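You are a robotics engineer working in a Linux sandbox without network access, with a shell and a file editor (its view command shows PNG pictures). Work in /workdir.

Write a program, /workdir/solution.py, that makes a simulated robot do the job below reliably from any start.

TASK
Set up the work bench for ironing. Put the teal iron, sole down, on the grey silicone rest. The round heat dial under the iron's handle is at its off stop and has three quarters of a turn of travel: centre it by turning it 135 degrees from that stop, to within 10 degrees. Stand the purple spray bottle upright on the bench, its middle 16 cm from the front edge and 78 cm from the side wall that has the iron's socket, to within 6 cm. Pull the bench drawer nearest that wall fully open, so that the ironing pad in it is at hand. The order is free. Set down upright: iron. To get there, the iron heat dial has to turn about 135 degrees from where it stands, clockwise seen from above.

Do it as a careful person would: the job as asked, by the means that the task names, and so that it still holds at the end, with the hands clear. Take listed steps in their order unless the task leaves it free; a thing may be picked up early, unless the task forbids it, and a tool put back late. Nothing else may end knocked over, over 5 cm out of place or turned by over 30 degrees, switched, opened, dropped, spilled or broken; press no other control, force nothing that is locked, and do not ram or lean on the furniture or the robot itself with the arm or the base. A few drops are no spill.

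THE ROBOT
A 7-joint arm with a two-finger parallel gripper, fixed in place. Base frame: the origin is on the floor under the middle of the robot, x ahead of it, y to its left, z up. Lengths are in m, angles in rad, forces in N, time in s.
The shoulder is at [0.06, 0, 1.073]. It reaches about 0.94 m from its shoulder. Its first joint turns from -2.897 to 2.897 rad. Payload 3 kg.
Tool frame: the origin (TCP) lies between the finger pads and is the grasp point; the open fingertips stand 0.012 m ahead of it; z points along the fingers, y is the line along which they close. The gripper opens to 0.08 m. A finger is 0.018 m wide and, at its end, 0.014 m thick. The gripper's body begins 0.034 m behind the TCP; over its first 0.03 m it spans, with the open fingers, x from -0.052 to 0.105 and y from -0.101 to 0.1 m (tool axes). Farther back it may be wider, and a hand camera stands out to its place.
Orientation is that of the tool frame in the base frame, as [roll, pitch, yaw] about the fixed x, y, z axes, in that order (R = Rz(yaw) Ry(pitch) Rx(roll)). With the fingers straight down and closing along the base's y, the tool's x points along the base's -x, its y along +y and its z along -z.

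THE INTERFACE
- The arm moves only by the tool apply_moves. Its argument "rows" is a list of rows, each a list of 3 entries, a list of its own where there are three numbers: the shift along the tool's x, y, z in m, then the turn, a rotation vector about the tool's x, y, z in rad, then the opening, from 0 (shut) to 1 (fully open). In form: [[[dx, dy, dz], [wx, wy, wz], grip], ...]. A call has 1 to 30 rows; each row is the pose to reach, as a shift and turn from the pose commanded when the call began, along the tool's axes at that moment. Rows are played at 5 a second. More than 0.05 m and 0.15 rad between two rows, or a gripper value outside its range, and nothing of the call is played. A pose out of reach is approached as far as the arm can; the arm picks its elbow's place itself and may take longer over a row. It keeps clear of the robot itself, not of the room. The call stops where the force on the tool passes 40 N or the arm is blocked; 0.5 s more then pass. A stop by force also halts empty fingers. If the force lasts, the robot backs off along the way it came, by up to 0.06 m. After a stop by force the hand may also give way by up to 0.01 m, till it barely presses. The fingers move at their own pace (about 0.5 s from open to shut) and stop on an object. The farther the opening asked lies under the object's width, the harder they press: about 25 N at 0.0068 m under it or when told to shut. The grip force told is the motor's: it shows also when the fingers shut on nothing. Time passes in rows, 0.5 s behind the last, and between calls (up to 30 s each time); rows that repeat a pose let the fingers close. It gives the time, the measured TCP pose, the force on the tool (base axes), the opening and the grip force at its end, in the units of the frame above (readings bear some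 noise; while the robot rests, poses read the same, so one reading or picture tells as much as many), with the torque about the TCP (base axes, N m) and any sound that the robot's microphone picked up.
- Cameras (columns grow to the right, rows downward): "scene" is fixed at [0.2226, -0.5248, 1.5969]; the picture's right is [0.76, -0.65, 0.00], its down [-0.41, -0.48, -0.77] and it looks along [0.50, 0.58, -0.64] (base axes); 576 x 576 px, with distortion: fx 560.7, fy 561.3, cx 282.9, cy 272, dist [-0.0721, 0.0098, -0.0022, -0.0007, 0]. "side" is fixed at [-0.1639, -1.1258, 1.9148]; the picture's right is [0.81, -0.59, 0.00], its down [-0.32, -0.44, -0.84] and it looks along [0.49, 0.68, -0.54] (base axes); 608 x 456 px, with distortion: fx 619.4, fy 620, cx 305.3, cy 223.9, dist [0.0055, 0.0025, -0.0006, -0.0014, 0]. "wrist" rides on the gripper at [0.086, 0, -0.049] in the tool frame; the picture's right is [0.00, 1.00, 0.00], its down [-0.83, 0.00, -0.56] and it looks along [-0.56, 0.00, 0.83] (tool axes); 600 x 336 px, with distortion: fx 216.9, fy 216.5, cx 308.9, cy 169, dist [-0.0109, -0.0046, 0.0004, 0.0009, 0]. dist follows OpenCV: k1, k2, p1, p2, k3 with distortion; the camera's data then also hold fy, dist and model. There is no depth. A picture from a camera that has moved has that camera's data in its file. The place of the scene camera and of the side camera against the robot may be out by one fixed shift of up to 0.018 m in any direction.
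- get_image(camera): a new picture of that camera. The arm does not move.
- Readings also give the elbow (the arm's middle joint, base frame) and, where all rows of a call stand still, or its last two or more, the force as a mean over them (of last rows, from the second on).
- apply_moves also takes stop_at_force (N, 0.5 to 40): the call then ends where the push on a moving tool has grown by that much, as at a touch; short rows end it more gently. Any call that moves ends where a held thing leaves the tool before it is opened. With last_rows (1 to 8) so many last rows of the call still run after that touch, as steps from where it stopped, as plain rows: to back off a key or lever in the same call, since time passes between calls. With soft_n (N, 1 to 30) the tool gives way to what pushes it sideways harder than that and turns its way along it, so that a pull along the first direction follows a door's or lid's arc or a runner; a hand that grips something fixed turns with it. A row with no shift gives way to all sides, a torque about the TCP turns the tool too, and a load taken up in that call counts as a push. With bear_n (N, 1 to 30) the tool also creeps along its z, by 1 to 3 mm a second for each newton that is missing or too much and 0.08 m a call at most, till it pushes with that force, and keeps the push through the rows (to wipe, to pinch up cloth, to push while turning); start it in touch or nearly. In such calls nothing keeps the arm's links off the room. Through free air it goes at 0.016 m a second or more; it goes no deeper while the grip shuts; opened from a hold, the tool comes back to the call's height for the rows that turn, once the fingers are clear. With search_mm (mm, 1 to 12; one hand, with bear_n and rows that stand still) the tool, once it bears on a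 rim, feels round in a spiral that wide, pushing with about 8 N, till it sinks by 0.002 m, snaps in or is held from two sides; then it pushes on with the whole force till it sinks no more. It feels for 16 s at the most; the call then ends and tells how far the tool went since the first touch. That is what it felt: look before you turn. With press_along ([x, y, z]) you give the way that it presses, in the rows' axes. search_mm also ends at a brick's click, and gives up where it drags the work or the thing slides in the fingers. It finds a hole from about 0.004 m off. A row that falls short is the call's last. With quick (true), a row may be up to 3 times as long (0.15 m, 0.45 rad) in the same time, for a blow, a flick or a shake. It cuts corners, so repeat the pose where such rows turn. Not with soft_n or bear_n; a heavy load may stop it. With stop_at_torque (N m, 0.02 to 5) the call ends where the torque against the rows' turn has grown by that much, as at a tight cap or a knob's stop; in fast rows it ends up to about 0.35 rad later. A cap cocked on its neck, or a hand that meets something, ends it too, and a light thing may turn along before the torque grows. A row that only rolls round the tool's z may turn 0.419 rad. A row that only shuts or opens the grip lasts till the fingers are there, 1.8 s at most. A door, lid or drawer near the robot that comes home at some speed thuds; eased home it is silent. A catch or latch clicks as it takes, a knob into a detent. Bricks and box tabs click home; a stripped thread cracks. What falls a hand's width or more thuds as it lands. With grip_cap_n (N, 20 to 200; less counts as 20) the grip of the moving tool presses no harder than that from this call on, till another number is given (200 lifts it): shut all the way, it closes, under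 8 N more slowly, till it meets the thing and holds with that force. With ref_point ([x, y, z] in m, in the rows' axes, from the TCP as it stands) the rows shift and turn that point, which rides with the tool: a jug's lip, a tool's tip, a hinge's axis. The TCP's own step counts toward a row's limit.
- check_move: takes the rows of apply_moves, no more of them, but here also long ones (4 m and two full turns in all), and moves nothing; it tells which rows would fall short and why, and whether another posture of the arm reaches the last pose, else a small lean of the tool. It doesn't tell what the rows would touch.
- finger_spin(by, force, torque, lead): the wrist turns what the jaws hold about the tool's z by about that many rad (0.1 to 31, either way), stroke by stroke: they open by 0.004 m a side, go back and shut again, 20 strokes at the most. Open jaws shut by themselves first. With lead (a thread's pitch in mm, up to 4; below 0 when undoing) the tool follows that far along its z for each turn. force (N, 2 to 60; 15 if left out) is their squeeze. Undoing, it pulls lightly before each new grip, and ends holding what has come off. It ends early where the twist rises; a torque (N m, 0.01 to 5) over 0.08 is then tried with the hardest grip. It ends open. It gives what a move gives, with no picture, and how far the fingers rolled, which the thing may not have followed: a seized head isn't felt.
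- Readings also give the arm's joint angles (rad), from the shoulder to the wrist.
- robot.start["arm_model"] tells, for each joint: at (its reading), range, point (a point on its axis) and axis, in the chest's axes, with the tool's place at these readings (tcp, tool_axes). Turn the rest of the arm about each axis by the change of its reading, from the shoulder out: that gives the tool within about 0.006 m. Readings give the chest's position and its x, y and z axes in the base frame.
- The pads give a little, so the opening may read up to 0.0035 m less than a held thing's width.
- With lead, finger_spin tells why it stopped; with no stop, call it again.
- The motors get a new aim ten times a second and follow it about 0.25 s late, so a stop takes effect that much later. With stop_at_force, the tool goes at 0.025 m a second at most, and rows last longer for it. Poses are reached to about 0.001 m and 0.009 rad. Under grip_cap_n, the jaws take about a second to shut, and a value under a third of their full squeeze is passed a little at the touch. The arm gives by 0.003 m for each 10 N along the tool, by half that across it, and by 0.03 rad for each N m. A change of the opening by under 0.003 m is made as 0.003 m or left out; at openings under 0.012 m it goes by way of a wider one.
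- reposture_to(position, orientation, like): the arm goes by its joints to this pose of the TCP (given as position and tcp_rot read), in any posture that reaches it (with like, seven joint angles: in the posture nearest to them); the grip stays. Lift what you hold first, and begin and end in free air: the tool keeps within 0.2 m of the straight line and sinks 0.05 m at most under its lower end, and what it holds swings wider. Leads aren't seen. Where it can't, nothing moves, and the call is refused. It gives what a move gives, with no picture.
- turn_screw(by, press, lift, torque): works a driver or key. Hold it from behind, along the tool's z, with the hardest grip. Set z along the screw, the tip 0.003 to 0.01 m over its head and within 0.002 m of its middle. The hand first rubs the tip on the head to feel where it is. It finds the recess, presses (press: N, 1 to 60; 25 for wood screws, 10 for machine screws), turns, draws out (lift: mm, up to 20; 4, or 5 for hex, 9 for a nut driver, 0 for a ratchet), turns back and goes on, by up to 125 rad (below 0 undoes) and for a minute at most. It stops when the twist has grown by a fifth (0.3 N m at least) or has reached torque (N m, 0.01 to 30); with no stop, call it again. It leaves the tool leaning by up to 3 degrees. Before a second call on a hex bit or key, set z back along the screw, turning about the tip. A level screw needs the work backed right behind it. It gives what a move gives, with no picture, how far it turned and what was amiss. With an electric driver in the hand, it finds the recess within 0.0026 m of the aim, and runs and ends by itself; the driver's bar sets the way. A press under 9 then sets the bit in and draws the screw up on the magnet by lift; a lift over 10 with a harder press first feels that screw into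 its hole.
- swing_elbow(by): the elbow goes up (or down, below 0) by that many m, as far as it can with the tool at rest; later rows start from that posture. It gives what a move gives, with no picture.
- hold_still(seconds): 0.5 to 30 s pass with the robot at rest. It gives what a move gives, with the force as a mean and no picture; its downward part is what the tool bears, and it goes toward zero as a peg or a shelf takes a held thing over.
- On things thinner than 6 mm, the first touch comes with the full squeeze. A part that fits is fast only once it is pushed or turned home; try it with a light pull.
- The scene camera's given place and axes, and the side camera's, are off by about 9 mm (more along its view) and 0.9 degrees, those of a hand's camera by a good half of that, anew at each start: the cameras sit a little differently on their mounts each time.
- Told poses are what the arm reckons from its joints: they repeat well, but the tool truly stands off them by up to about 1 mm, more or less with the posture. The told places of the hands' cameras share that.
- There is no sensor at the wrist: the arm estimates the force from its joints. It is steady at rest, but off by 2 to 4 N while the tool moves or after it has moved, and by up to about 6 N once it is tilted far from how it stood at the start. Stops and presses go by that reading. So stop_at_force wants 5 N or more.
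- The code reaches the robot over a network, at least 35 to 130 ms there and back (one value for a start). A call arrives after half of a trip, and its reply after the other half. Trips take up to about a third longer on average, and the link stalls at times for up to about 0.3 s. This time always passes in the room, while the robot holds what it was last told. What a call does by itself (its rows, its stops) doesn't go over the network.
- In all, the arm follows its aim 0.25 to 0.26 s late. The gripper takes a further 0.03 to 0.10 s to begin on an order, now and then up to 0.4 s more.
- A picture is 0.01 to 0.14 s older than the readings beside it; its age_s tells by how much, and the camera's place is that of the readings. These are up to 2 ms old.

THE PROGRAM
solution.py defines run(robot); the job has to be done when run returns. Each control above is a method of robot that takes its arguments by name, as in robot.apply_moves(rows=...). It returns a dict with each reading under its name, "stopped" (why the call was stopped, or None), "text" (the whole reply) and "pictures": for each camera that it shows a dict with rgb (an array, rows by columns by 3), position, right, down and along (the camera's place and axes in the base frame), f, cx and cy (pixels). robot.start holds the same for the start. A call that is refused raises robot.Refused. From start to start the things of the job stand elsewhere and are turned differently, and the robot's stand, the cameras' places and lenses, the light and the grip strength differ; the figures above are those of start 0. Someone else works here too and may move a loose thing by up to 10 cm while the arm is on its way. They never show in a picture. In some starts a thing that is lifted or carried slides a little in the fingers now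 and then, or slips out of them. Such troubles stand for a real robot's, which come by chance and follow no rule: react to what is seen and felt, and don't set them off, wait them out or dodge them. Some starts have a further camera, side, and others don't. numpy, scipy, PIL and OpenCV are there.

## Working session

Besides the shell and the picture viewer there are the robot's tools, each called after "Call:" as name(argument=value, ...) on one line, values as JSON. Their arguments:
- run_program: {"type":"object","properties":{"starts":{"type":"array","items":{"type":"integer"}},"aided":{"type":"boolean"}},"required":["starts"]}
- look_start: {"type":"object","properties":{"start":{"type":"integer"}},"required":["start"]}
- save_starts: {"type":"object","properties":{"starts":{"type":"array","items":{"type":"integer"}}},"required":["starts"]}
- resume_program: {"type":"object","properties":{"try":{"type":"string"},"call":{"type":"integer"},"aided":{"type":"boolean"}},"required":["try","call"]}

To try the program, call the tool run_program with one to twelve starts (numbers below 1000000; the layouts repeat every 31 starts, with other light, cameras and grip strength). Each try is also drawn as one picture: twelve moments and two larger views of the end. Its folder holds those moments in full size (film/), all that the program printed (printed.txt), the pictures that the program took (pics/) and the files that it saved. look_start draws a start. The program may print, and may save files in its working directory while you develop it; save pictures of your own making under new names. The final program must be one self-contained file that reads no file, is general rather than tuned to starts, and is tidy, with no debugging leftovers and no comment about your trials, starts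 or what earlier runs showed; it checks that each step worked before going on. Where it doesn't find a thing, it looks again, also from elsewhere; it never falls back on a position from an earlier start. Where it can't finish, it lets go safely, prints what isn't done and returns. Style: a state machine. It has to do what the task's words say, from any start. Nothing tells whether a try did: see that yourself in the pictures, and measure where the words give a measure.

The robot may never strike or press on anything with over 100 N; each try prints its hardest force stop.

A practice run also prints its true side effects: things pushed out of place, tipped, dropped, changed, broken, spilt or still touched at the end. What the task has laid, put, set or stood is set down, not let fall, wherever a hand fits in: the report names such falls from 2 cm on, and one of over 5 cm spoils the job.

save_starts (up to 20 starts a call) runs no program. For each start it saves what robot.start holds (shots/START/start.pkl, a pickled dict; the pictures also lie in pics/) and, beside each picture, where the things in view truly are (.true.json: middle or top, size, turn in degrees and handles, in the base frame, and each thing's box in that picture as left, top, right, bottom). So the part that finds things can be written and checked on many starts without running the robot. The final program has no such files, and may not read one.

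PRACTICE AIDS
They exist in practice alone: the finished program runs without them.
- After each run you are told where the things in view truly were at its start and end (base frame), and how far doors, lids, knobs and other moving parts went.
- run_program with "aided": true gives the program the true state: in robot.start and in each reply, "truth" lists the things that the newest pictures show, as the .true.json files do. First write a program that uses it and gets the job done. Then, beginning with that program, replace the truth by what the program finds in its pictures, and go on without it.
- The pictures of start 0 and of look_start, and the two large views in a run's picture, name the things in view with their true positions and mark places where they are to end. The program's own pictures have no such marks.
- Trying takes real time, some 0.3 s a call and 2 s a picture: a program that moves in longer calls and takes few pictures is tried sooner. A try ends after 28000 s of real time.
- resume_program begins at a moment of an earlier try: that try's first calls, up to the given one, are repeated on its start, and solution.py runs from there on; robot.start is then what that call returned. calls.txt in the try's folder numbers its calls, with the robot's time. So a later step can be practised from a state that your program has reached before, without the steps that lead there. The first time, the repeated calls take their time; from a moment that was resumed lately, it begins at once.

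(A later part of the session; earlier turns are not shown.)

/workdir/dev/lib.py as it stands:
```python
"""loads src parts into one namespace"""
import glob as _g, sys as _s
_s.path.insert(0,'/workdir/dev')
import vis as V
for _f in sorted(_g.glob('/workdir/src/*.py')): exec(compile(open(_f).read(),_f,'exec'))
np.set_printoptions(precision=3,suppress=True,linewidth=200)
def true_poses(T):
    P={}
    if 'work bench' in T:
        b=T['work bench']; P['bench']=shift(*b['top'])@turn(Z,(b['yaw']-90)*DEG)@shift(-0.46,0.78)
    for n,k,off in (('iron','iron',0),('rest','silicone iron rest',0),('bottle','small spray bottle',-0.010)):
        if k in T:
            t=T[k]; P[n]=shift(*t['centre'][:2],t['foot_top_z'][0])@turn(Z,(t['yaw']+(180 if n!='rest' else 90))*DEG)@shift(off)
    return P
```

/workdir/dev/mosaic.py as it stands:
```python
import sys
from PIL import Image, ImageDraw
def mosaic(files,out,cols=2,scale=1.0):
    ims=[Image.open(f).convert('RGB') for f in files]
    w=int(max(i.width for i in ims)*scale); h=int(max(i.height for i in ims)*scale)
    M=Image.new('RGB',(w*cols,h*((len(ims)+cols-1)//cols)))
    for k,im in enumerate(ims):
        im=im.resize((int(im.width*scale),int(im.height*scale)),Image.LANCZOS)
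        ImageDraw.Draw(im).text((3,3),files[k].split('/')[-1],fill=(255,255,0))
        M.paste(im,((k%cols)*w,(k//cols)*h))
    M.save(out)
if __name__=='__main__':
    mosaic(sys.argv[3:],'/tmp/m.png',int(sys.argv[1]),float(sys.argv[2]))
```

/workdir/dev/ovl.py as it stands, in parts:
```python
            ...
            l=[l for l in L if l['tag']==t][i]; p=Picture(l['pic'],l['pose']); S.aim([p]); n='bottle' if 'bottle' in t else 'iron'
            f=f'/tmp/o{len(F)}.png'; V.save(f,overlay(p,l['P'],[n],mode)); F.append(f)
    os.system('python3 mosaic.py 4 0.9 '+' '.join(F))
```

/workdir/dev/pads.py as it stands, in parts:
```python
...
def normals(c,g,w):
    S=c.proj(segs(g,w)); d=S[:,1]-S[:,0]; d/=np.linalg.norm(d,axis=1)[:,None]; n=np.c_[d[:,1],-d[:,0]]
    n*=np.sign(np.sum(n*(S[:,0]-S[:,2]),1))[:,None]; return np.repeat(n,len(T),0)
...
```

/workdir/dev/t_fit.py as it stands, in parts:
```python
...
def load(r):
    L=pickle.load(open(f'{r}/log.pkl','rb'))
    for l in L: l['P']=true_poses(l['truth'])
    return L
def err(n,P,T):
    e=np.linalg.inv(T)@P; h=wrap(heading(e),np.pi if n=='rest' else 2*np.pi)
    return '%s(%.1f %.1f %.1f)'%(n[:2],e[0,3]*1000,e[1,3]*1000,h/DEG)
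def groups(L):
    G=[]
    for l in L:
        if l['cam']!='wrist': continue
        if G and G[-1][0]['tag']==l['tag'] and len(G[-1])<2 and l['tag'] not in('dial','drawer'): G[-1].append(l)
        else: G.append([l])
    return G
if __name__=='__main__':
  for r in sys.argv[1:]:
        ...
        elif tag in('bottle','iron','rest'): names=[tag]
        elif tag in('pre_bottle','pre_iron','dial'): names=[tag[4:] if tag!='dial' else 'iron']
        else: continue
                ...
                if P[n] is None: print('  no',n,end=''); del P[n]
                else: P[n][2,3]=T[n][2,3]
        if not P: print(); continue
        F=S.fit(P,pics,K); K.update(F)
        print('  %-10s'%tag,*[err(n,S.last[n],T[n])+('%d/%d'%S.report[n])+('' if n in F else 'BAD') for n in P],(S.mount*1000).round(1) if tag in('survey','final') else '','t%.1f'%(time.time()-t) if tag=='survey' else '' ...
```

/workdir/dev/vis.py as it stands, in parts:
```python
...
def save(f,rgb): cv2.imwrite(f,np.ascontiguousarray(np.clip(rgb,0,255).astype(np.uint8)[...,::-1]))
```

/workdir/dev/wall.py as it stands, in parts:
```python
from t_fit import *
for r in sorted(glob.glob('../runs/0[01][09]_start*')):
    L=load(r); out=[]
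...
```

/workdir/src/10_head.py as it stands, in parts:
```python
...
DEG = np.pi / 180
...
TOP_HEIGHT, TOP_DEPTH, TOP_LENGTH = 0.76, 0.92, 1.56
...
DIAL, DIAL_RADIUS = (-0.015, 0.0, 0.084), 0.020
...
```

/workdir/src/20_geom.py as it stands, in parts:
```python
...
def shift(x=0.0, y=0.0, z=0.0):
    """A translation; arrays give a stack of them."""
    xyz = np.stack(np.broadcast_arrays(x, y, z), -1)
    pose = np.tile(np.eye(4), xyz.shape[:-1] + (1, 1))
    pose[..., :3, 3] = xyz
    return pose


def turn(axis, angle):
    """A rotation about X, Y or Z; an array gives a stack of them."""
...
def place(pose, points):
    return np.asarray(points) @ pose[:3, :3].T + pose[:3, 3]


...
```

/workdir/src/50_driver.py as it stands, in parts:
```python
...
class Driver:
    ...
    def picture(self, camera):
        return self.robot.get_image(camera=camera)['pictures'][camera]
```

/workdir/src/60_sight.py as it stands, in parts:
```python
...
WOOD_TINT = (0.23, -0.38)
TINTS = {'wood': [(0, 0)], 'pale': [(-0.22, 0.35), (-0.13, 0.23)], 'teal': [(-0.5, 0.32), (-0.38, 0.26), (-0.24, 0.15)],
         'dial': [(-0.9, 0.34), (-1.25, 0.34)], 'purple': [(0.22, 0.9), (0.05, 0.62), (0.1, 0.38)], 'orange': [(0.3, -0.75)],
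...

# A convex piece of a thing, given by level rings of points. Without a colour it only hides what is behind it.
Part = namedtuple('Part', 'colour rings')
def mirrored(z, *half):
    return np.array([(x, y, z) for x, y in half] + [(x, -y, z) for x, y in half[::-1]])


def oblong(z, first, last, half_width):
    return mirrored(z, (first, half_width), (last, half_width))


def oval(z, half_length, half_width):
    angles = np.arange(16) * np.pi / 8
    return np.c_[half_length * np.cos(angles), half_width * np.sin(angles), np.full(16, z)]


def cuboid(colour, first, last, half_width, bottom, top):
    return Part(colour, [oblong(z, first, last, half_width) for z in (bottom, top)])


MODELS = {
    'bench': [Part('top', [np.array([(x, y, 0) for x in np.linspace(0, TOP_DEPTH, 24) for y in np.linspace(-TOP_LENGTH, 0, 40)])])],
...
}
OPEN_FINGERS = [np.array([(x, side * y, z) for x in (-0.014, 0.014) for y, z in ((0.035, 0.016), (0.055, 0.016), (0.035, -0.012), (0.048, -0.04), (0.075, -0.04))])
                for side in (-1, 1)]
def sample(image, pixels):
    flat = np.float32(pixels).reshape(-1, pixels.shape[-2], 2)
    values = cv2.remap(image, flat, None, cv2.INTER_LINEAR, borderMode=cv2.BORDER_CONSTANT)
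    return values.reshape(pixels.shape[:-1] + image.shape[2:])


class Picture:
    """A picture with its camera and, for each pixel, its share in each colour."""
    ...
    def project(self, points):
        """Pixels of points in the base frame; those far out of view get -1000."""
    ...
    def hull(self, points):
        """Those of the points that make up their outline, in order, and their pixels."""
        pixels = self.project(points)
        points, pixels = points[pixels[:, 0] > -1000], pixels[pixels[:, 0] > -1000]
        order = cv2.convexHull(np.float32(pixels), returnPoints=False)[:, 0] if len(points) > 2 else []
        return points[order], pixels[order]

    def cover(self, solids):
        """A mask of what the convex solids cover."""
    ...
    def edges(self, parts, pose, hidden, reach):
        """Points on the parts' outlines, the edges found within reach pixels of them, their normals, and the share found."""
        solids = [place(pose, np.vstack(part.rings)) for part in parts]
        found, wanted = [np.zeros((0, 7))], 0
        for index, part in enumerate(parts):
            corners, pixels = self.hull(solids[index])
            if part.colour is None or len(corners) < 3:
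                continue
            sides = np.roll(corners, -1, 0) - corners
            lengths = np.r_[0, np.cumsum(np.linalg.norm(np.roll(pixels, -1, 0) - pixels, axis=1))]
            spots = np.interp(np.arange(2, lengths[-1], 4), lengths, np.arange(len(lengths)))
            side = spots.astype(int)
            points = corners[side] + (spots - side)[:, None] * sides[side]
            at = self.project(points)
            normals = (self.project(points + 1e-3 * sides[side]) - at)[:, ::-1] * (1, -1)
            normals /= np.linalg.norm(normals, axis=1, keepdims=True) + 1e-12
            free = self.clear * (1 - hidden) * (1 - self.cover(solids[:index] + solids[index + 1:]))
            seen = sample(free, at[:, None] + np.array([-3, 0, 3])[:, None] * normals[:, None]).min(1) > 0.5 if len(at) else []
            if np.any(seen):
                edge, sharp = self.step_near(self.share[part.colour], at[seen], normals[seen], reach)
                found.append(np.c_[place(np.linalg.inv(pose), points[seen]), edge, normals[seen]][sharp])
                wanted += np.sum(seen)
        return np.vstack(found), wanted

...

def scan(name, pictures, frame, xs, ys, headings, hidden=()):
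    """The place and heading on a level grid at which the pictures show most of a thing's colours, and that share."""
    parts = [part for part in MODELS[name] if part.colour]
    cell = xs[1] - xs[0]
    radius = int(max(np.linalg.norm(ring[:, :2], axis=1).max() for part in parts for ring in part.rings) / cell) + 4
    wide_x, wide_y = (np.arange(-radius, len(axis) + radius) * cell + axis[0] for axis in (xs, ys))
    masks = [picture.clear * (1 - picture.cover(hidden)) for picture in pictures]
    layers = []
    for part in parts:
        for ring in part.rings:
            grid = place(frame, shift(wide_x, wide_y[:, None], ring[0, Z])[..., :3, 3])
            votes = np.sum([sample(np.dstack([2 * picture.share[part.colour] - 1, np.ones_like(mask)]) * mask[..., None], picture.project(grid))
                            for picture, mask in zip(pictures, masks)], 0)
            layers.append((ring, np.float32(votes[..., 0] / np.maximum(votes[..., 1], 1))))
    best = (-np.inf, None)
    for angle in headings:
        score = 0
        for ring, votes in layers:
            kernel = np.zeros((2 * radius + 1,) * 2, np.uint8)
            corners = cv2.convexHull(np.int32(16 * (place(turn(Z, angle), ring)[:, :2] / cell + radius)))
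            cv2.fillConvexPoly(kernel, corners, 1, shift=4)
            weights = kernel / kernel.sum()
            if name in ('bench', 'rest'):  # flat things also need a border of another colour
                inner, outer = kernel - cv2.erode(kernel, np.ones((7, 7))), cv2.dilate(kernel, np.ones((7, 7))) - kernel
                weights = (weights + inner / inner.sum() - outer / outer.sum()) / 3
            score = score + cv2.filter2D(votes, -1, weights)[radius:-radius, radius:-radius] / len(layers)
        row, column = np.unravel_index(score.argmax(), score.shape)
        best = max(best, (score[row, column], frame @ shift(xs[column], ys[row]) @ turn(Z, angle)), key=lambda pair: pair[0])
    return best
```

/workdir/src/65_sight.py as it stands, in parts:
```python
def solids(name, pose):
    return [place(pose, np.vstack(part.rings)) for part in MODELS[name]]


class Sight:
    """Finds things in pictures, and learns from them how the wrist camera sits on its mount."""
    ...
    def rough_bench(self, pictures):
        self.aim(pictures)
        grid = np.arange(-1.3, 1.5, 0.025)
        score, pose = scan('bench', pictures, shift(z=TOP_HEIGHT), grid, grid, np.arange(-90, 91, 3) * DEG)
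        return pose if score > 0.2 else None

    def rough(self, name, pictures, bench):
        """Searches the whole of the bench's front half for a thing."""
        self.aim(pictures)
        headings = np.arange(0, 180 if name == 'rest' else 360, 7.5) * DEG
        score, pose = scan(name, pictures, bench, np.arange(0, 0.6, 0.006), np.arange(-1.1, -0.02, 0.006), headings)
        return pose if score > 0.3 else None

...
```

```bash
cd /workdir && python3 - <<'E'
p='src/60_sight.py'; s=open(p).read()
s=s.replace("'pale': [(-0.22, 0.35), (-0.13, 0.23)]","'pale': [(-0.22, 0.35), (-0.21, 0.26), (-0.12, 0.22)]")
s=s.replace("""            free = self.clear * (1 - hidden) * (1 - self.cover(solids[:index] + solids[index + 1:]))""",
"""            free = self.clear * (1 - hidden) * (1 - self.cover(solids[index + 1:]))""")
s=s.replace("found.append(np.c_[place(np.linalg.inv(pose), points[seen]), edge, normals[seen]][sharp])","found.append(np.c_[place(np.linalg.inv(pose), points[seen]), edge, normals[seen]][sharp]); self.per_part.append((index, found[-1]))")
s=s.replace("        found, wanted = [np.zeros((0, 7))], 0\n","        found, wanted = [np.zeros((0, 7))], 0; self.per_part = []\n")
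s=s.replace("""MODELS = {""","""def tube(colour, first, last, radius):
    \"\"\"A round bar between two points (x, z).\"\"\"
    return Part(colour, [np.array([(x, side * radius * np.cos(angle), z + radius * np.sin(angle)) for x, z in (first, last) for side in (-1, 1)])
                         for angle in np.linspace(-1.3, 1.3, 6)])


MODELS = {""")
open(p,'w').write(s)
E
cd dev; cat > fitmodel.py <<'E'
from t_fit import *
import lib, json
XS=[(0.10,0.06,0.01,-0.05,-0.10),(0.10,0.06,0.01,-0.05,-0.10),(0.06,0.01,-0.05,-0.10),(0.0,-0.06)]
P0=dict(
 r0=[0.008,0.138,0.002,0.021,0.036,0.048,0.055,0.0565,-0.14,0.055],
 r1=[0.04,0.125,0.002,0.015,0.03,0.042,0.049,0.05,-0.138,0.049],
 r2=[0.06,0.098,0.002,0.022,0.033,0.04,0.041,-0.137,0.04],
 r3=[0.074,0.058,0.012,0.023,0.03,-0.135,0.032],
 dial=[-0.015,0.02,0.078,0.089], bar=[-0.085,0.131,0.04,0.126,0.0147],
 b=[0.004,0.039,0.025,0.09,0.04,0.026,0.145,0.014,0.014], head=[0.19,-0.04,0.045,0.012,0.225,-0.025,0.045,0.012],
 collar=[0.162,0.185,0.015], noz=[0.045,0.059,0.008,0.205,0.222], rest=[0.147,0.07,0.009], top=[TOP_DEPTH,TOP_LENGTH])
def build(p):
    rings=[mirrored(r[0],(r[1],r[2]),*zip(xs,r[3:-2]),(r[-2],r[-1])) for r,xs in zip([p['r%d'%i] for i in range(4)],XS)]
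    d=p['dial']; b=p['b']; h=p['head']; c=p['collar']; r=p['rest']
    return {'bench':MODELS['bench'],'rest':[Part('pale',[oblong(z,-r[0],r[0],r[1]) for z in (0,r[2])])],
     'iron':[Part('teal',rings),Part('dial',[oval(z,d[1],d[1])+(d[0],0,0) for z in d[2:]]),tube('pale',p['bar'][:2],p['bar'][2:4],p['bar'][4]),
             Part(None,[oblong(0.07,-0.135,-0.1,0.016),oblong(0.12,-0.135,-0.09,0.016),oblong(0.146,-0.1,-0.08,0.012)]),
             Part(None,[oblong(0.06,0.06,0.098,0.016),oblong(0.125,0.034,0.07,0.016),oblong(0.15,0.034,0.056,0.016)])],
     'bottle':[Part('purple',[oval(*b[i:i+3]) for i in (0,3,6)]),Part('orange',[oval(z,c[2],c[2]) for z in c[:2]]),cuboid(None,0.025,0.05,0.007,0.15,0.19),
               Part('pale',[oblong(*h[:4]),oblong(*h[4:])]),cuboid('orange',*p['noz'])]}
keys=list(P0); x0=np.concatenate([P0[k] for k in keys]); cuts=np.cumsum([len(P0[k]) for k in keys])[:-1]
unp=lambda x: dict(zip(keys,np.split(x,cuts)))
if __name__=='__main__':
  R=sorted(glob.glob('../runs/0[01][09]_start*')); D=[]
  for ri,r in enumerate(R):
    for l in load(r):
        if l['cam']=='wrist' and l['tag'] in('survey','bottle','rest','iron','dial','pre_iron','pre_bottle','final','post_iron'):
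            p=Picture(l['pic'],l['pose']); del p.tint,p.light; D.append((ri,l,p))
  x=np.r_[x0,np.zeros(6*len(R))]; S=Sight(); sig=np.array([0.003,0.003,0.007,0.007,0.007,0.007])
  for it,reach in enumerate((8,5,3,3)):
    M=build(unp(x[:len(x0)])); lib.MODELS.update(M); mt=[]
    for ri,l,p in D:
        S.aim([p],x[len(x0)+6*ri:][:6]); P=l['P']
        for n in ('bench','rest','iron','bottle'):
            if n not in P or (n!='bench' and {'iron':'iron','rest':'silicone iron rest','bottle':'small spray bottle'}[n] not in l['seen']): continue
            front=[s for o in('iron','bottle') if o!=n and o in P for s in solids(o,P[o])]
            p.edges(M[n],P[n],p.cover(front),reach)
            for idx,e in p.per_part:
                if len(e)>4 and (n=='bench' or (p.project(solids(n,P[n])[idx])[:,0]>-1000).all()): mt.append((ri,p,n,idx,P[n],e))
    def one(m,M):
        ri,p,n,idx,T,e=m
        if n=='bench': miss=((p.project(place(T,e[:,:3]))-e[:,3:5])*e[:,5:]).sum(1)
        else: miss=(e[:,5:]@p.project(place(T,np.vstack(M[n][idx].rings))).T).max(1)-(e[:,3:5]*e[:,5:]).sum(1)
        return miss
    def res(x,raw=False):
        M=build(unp(x[:len(x0)])); out=[]
        for ri,l,p in D: S.aim([p],x[len(x0)+6*ri:][:6])
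        ms=[one(m,M) for m in mt]
        if raw: return ms
        return np.concatenate([m/(1+(m/(reach/3))**2)**0.4*4/np.sqrt(len(m)+16) for m in ms]+[(x[:len(x0)]-x0)/0.003,(x[len(x0):].reshape(-1,6)/sig).ravel()])
    x=least_squares(res,x,x_scale=0.002,diff_step=None,max_nfev=4).x
    ms=res(x,True); st={}
    for m,v in zip(mt,ms): st.setdefault((m[2],m[3]),[]).append(v)
    print(it,{k:(len(np.concatenate(v)),round(float(np.median(np.concatenate(v))),2),round(float(np.median(np.abs(np.concatenate(v)))),2)) for k,v in st.items()},flush=True)
  p=unp(x[:len(x0)])
  for k in keys: print(k,np.round(p[k],4).tolist())
  print(x[len(x0):].reshape(-1,6)*1000)
  pickle.dump((p,dict(zip(R,x[len(x0):].reshape(-1,6)))),open('model.pkl','wb'))
E
time python3 fitmodel.py
```

```text
0 {('bench', 0): (15254, 0.39, 0.61), ('rest', 0): (9676, 0.04, 0.74), ('iron', 0): (4145, 0.31, 0.97), ('iron', 1): (1424, 0.07, 0.93), ('iron', 2): (3132, -0.03, 0.66), ('bottle', 0): (2341, 0.09, 0.87), ('bottle', 1): (368, 0.06, 0.8), ('bottle', 3): (2255, 0.04, 0.98), ('bottle', 4): (454, 0.03, 0.75)}
1 {('bench', 0): (15679, 0.31, 0.51), ('rest', 0): (10185, 0.0, 0.7), ('iron', 0): (4915, 0.22, 0.81), ('iron', 1): (1723, -0.01, 0.64), ('iron', 2): (3461, -0.03, 0.64), ('bottle', 0): (2400, 0.1, 0.81), ('bottle', 1): (410, 0.03, 0.59), ('bottle', 3): (2296, -0.04, 0.93), ('bottle', 4): (566, 0.11, 0.69)}
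2 {('bench', 0): (14736, 0.23, 0.43), ('rest', 0): (10167, 0.03, 0.69), ('iron', 0): (4725, 0.03, 0.65), ('iron', 1): (1674, 0.03, 0.59), ('iron', 2): (3357, -0.03, 0.56), ('bottle', 0): (2330, 0.05, 0.76), ('bottle', 1): (396, -0.0, 0.54), ('bottle', 3): (2176, -0.02, 0.87), ('bottle', 4): (541, 0.03, 0.62)}
3 {('bench', 0): (14735, 0.23, 0.42), ('rest', 0): (10151, 0.04, 0.69), ('iron', 0): (4808, 0.02, 0.63), ('iron', 1): (1680, 0.05, 0.58), ('iron', 2): (3356, -0.05, 0.53), ('bottle', 0): (2318, 0.06, 0.73), ('bottle', 1): (394, 0.03, 0.55), ('bottle', 3): (2188, -0.0, 0.86), ('bottle', 4): (545, 0.04, 0.65)}
r0 [0.0122, 0.1373, 0.0021, 0.0183, 0.0304, 0.0421, 0.0515, 0.0555, -0.1375, 0.0561]
r1 [0.0433, 0.124, 0.0002, 0.0129, 0.0286, 0.0405, 0.0494, 0.05, -0.1399, 0.0543]
r2 [0.066, 0.0968, 0.0002, 0.0191, 0.0289, 0.0389, 0.041, -0.1381, 0.0452]
r3 [0.0765, 0.0577, 0.0103, 0.0209, 0.0303, -0.1321, 0.0362]
dial [-0.0145, 0.0208, 0.0766, 0.082]
bar [-0.0844, 0.1324, 0.0399, 0.1269, 0.0152]
b [0.0018, 0.0411, 0.0265, 0.0814, 0.0417, 0.0268, 0.1466, 0.013, 0.0114]
head [0.1928, -0.0401, 0.0387, 0.0101, 0.224, -0.0233, 0.0459, 0.0116]
collar [0.1643, 0.1825, 0.0162]
noz [0.0459, 0.0584, 0.0074, 0.2089, 0.2239]
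rest [0.1472, 0.0705, 0.0095]
top [0.92, 1.56]
[[  0.918   3.127   2.12   -1.63    6.507   5.611]
 [  1.554  -6.361  -1.319   0.569   0.904   1.831]
 [ -3.843   3.964   5.358  -5.007   1.048  -4.974]
 [ -2.358   1.171  -0.465  -6.321   0.503  -5.878]
 [ -1.095   0.394  -9.007   9.596   2.021   9.152]
 [ -4.073  -3.294 -20.098   4.785   0.928  -8.402]
 [ -2.697  -3.105   0.432 -10.41    6.644   5.449]]
real	2m2.677s
user	2m4.008s
sys	0m3.275s
```

```bash
cd /workdir && python3 - <<'E'
p='src/60_sight.py'; s=open(p).read()
a=s.index("MODELS = {"); b=s.index("OPEN_FINGERS")
s=s[:a]+'''MODELS = {
    'bench': [Part('top', [np.array([(x, y, 0) for x in np.linspace(0, TOP_DEPTH, 24) for y in np.linspace(-TOP_LENGTH, 0, 40)])])],
    'rest': [cuboid('pale', -0.147, 0.147, 0.0705, 0, 0.009)],
    'iron': [Part('teal', [
        mirrored(0.012, (0.137, 0.002), (0.10, 0.018), (0.06, 0.0305), (0.01, 0.042), (-0.05, 0.0515), (-0.10, 0.0555), (-0.138, 0.056)),
        mirrored(0.043, (0.124, 0.001), (0.10, 0.013), (0.06, 0.0285), (0.01, 0.0405), (-0.05, 0.049), (-0.14, 0.054)),
        mirrored(0.066, (0.097, 0.001), (0.06, 0.019), (0.01, 0.029), (-0.05, 0.039), (-0.138, 0.045)),
        mirrored(0.0765, (0.058, 0.010), (0, 0.021), (-0.06, 0.030), (-0.132, 0.036))]),
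        Part('dial', [oval(z, 0.0208, 0.0208) + (DIAL[X], 0, 0) for z in (0.0766, 0.082)]),
        tube('pale', (-0.085, 0.1324), (0.04, 0.127), 0.0152),
        Part(None, [oblong(0.07, -0.135, -0.1, 0.016), oblong(0.12, -0.135, -0.09, 0.016), oblong(0.146, -0.1, -0.08, 0.012)]),
        Part(None, [oblong(0.06, 0.06, 0.098, 0.016), oblong(0.125, 0.034, 0.07, 0.016), oblong(0.15, 0.034, 0.056, 0.016)])],
    'bottle': [Part('purple', [oval(0.002, 0.041, 0.0265), oval(0.081, 0.0417, 0.0268), oval(0.147, 0.013, 0.012)]),
               Part('orange', [oval(z, 0.016, 0.016) for z in (0.164, 0.183)]),
               cuboid(None, 0.025, 0.05, 0.007, 0.15, 0.19),
               Part('pale', [oblong(0.193, -0.04, 0.039, 0.0105), oblong(0.224, -0.023, 0.046, 0.0116)]),
               cuboid('orange', 0.046, 0.0585, 0.0075, 0.209, 0.224)],
}
'''+s[b:]
s=s.replace("# A convex piece of a thing, given by level rings of points. Without a colour it only hides what is behind it.",
"# A convex piece of a thing, given by level rings of points. It hides the pieces listed before it; one without\n# a colour does no more than that.")
a=s.index("def scan(")
s=s[:a]+'''def scan(name, pictures, frame, xs, ys, headings):
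    """For each heading, the place on a level grid where the pictures show most of a thing's colours, best first."""
    parts = [part for part in MODELS[name] if part.colour]
    cell = xs[1] - xs[0]
    radius = int(max(np.linalg.norm(ring[:, :2], axis=1).max() for part in parts for ring in part.rings) / cell) + 4
    wide_x, wide_y = (np.arange(-radius, len(axis) + radius) * cell + axis[0] for axis in (xs, ys))
    layers = []
    for part in parts:
        # A piece's own colour counts for a place, the thing's other colours count nothing, all else counts against.
        maps = [np.dstack([picture.share[part.colour] + sum(picture.share[colour] for colour in {part.colour for part in parts}) - 1,
                           np.ones_like(picture.clear)]) * picture.clear[..., None] for picture in pictures]
        for ring in part.rings[::len(part.rings) // 3 + 1]:
            grid = place(frame, shift(wide_x, wide_y[:, None], ring[0, Z])[..., :3, 3])
            votes = np.sum([sample(image, picture.project(grid)) for picture, image in zip(pictures, maps)], 0)
            layers.append((ring, np.float32(votes[..., 0] / np.maximum(votes[..., 1], 1))))
    places = []
    for angle in headings:
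        score = 0
        for ring, votes in layers:
            kernel = np.zeros((2 * radius + 1,) * 2, np.uint8)
            corners = cv2.convexHull(np.int32(16 * (place(turn(Z, angle), ring)[:, :2] / cell + radius)))
            cv2.fillConvexPoly(kernel, corners, 1, shift=4)
            weights = kernel / kernel.sum()
            if name in ('bench', 'rest'):  # flat things also need a border of another colour
                inner, outer = kernel - cv2.erode(kernel, np.ones((7, 7))), cv2.dilate(kernel, np.ones((7, 7))) - kernel
                weights = (weights + inner / inner.sum() - outer / outer.sum()) / 3
            score = score + cv2.filter2D(votes, -1, weights)[radius:-radius, radius:-radius] / len(layers)
        row, column = np.unravel_index(score.argmax(), score.shape)
        places.append((score[row, column], frame @ shift(xs[column], ys[row]) @ turn(Z, angle)))
    return sorted(places, key=lambda pair: -pair[0])
'''
open(p,'w').write(s)
p='src/65_sight.py'; s=open(p).read()
s=s.replace("np.arange(-90, 91, 3) * DEG)","np.arange(-90, 91, 3) * DEG)[0]").replace("np.arange(-1.1, -0.02, 0.006), headings)","np.arange(-1.1, -0.02, 0.006), headings)[0]; self.score = score")
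open(p,'w').write(s)
E
cd dev; sed -i "s/else: P\[n\]\[2,3\]=T\[n\]\[2,3\]/else: P[n][2,3]=T[n][2,3]; RS[n]='[%.2f %s]'%(S.score,err(n,P[n],T[n])[2:]) if tag in ('survey','bottle','iron') else ''/; s/P={}$/P={}; RS={}/; s/+('' if n in F else 'BAD')/+('' if n in F else 'BAD')+RS.get(n,'')/" t_fit.py; time python3 t_fit.py ../runs/009_start6 ../runs/010_start{21,4,9}
```

```text
../runs/009_start6
  no bottle  survey     be(-3.8 -7.9 0.0)305/402 re(4.9 2.5 -0.2)138/156[0.75 (5.0 4.0 0.0)] ir(-4.1 -0.1 0.3)54/147BAD[0.60 (-7.3 0.6 1.5)] [0. 0. 0. 0. 0. 0.] t2.8
  no bottle
  no bottle
  no bottle
  rest       re(-0.5 0.7 0.1)265/301  
  iron       ir(0.2 1.0 0.6)117/254[0.55 (-3.4 1.6 1.5)]  
  pre_iron   ir(-58.3 6.7 -4.5)6/166BAD  
  iron       ir(1.2 0.1 0.2)129/265[0.62 (-1.5 4.3 0.0)]  
  dial       ir(1.5 -0.2 0.2)187/227  
  dial       ir(1.5 -1.1 0.1)189/234  
  dial       ir(1.4 -0.6 0.0)184/229  
  dial       ir(1.3 -0.4 0.0)193/228  
  dial       ir(1.6 -0.4 -0.1)182/228  
  no bottle  final      be(-2.0 -5.5 0.2)266/354 re(1.9 -1.1 -0.2)92/96 ir(-0.5 0.5 0.6)69/113 [0.8 3.2 2.5 1.3 4.6 2.7] 
../runs/010_start21
  no bottle  survey     be(-2.3 -0.1 -0.1)281/367 re(4.9 -1.5 -0.4)144/154[0.75 (5.0 -2.0 0.0)] ir(-1.1 -2.8 0.5)54/116[0.54 (-8.0 -4.5 -3.0)] [ 0.4  0.8 -2.9 -2.2 -2.  -4.7] t2.8
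  no bottle
  no bottle
  no bottle
  rest       re(1.3 -1.3 -0.1)255/310  
  iron       ir(0.7 -0.3 -0.1)125/225[0.61 (-0.4 0.1 4.4)]  
  pre_iron   ir(-64.6 59.3 4.1)3/79BAD  
  iron       ir(0.0 0.4 -0.2)144/246[0.62 (1.3 -4.2 -0.1)]  
  dial       ir(-0.5 -0.0 0.3)177/223  
  dial       ir(1.3 0.0 -0.2)165/233  
  dial       ir(1.5 0.2 -0.4)161/227  
  dial       ir(0.7 0.4 -0.4)169/224  
  no bottle  final      be(1.1 -1.8 -0.1)315/349 re(2.4 -0.7 -0.3)107/110 ir(0.8 -0.3 -0.9)62/99 [-1.2  1.1 -0.2 -5.7 -1.1 -4.8] 
../runs/010_start4
  no bottle  survey     be(6.4 1.6 0.0)301/399 re(-5.0 -5.6 -0.1)142/155[0.69 (-6.2 -5.1 0.0)] ir(-7.8 2.2 -0.0)55/125[0.50 (-19.7 1.1 1.0)] [ -0.3   1.  -15.3   2.    3.   -8.7] t2.8
  no bottle
  no bottle
  no bottle
  rest       re(0.7 0.3 0.1)223/289  
  iron       ir(-0.1 -1.0 0.3)98/207[0.57 (-7.1 -2.2 1.0)]  
  pre_iron   ir(2.6 -1.1 0.3)54/140BAD  
  iron       ir(0.5 -1.0 -0.5)187/221[0.65 (-2.3 -2.7 0.0)]  
  dial       ir(0.6 -0.1 -0.3)166/214  
  dial       ir(0.3 -0.2 0.4)169/212  
  dial       ir(0.1 -0.6 0.4)165/208  
  dial       ir(-0.5 -0.2 0.5)184/225  
  no bottle  final      be(-0.9 -3.4 -0.0)265/363 re(2.7 -0.8 0.2)106/110 ir(-0.1 0.5 -0.6)65/97 [ -3.3  -2.6 -19.8   7.9  -0.   -8.7] 
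../runs/010_start9
  no bottle  survey     be(-0.2 -3.0 0.0)294/356 re(0.1 2.0 0.3)128/147[0.77 (-6.0 1.0 0.0)] ir(1.4 1.8 -1.1)99/166[0.67 (-6.0 -0.8 -2.0)] [ 0.   0.1 -0.6 -4.8  4.4  4.3] t2.7
  no bottle
  no bottle
  no bottle
  rest       re(-0.9 1.3 0.2)277/297  
  iron       ir(-1.1 0.5 -0.9)108/262[0.61 (-5.2 0.2 -2.0)]  
  pre_iron   ir(-0.3 0.7 -0.6)71/129  
  iron       ir(-0.1 0.2 -0.2)130/273[0.63 (0.8 2.0 0.0)]  
  dial       ir(0.6 0.1 -0.0)194/225  
  dial       ir(0.5 -0.6 -0.4)195/235  
  dial       ir(0.3 0.1 0.2)196/231  
  dial       ir(0.6 0.3 -0.0)194/230  
  no bottle  final      be(-10.9 -7.4 0.6)212/349 re(-1.1 0.5 0.2)94/96 ir(0.7 1.6 1.0)78/110 [-1.7 -2.6  0.2 -8.2  5.1  3.8] 
real	1m6.191s
user	1m3.974s
sys	0m0.624s
```

```bash
cd /workdir/dev; cat > t_b.py <<'E'
from t_fit import *
import os
M=pickle.load(open('model.pkl','rb'))[1]
F=[]
for r in sorted(M):
    L=load(r); S=Sight(); S.mount=M[r]; out=[]
    for g in groups(L):
        if g[0]['tag'] in('survey','bottle','final'):
            pics=[Picture(l['pic'],l['pose']) for l in g]; S.aim(pics); T=g[0]['P']
            sc=scan('bottle',pics,T['bench'],np.arange(0, 0.6, 0.006), np.arange(-1.1, -0.02, 0.006),np.arange(0,360,7.5)*DEG)
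            out.append('%.2f %s'%(sc[0][0],err('bottle',sc[0][1],T['bottle'])))
    print(r,out)
def draw(p,n,T,reach=4):
    k=2; im=cv2.resize(p.rgb,None,fx=k,fy=k,interpolation=cv2.INTER_CUBIC).clip(0,255).astype(np.uint8); U=[]
    for part,s in zip(MODELS[n],solids(n,T)):
        h=p.hull(s)[1]
        if len(h): cv2.polylines(im,[np.int32((h+.5)*k*16-8)],True,(255,0,0) if part.colour else (0,0,255),1,cv2.LINE_AA,4); U.append(h)
    e,w=p.edges(MODELS[n],T,0,reach)
    for q in e[:,3:5]: cv2.circle(im,tuple(np.int32((q+.5)*k)),2,(255,255,0),-1)
    c=np.vstack(U); c=((c.min(0)+c.max(0))/2*k).astype(int); x=np.clip(c[0]-250,0,im.shape[1]-500); y=np.clip(c[1]-225,0,im.shape[0]-450)
    return im[y:y+450,x:x+500]
for r,t,i in (('009_start6','iron',0),('010_start9','iron',3),('010_start21','iron',1),('009_start6','pre_iron',0),('010_start4','pre_iron',0),('010_start21','pre_iron',0),('010_start4','bottle',0),('010_start9','bottle',1),('010_start9','pre_bottle',0)):
    L=load('../runs/'+r); S=Sight(); S.mount=M['../runs/'+r]; l=[l for l in L if l['tag']==t][i]; p=Picture(l['pic'],l['pose']); S.aim([p]); n='bottle' if 'bottle' in t else 'iron'
    f=f'/tmp/o{len(F)}.png'; V.save(f,draw(p,n,l['P'][n])); F.append(f)
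os.system('python3 mosaic.py 3 1 '+' '.join(F))
E
python3 t_b.py
```

```text
../runs/009_start6 ['0.31 bo(-3.1 2.3 -8.0)', '0.21 bo(-5.5 -3.2 -0.5)', '0.19 bo(218.8 125.5 24.0)', '0.20 bo(2.2 -3.5 9.0)']
../runs/010_start0 ['0.20 bo(-7.8 1.2 10.5)', '0.20 bo(0.7 1.6 -4.5)', '0.19 bo(59.2 -248.7 -52.0)']
../runs/010_start16 ['0.28 bo(0.2 -1.1 -1.0)', '0.36 bo(4.6 6.2 -8.5)', '0.26 bo(-0.4 1.0 3.0)']
../runs/010_start21 ['0.17 bo(0.5 -3.1 3.5)', '0.23 bo(-5.2 -1.1 -4.0)', '0.15 bo(-6.1 -1.6 -1.0)', '0.19 bo(-2.8 9.9 104.0)']
../runs/010_start29 ['0.20 bo(-5.0 1.1 -0.5)', '0.22 bo(-5.0 1.1 -0.5)', '0.19 bo(-195.6 -187.1 -122.5)', '0.20 bo(-3.4 4.4 110.0)']
../runs/010_start4 ['0.24 bo(-2.4 -2.3 2.5)', '0.19 bo(-2.4 -2.3 2.5)', '0.17 bo(-0.4 -2.6 4.5)', '0.19 bo(7.5 8.2 64.5)']
../runs/010_start9 ['0.21 bo(-4.9 3.3 -1.0)', '0.27 bo(-5.1 -2.7 -1.0)', '0.24 bo(-5.0 -2.3 1.0)', '0.23 bo(-5.1 3.7 128.5)']
```

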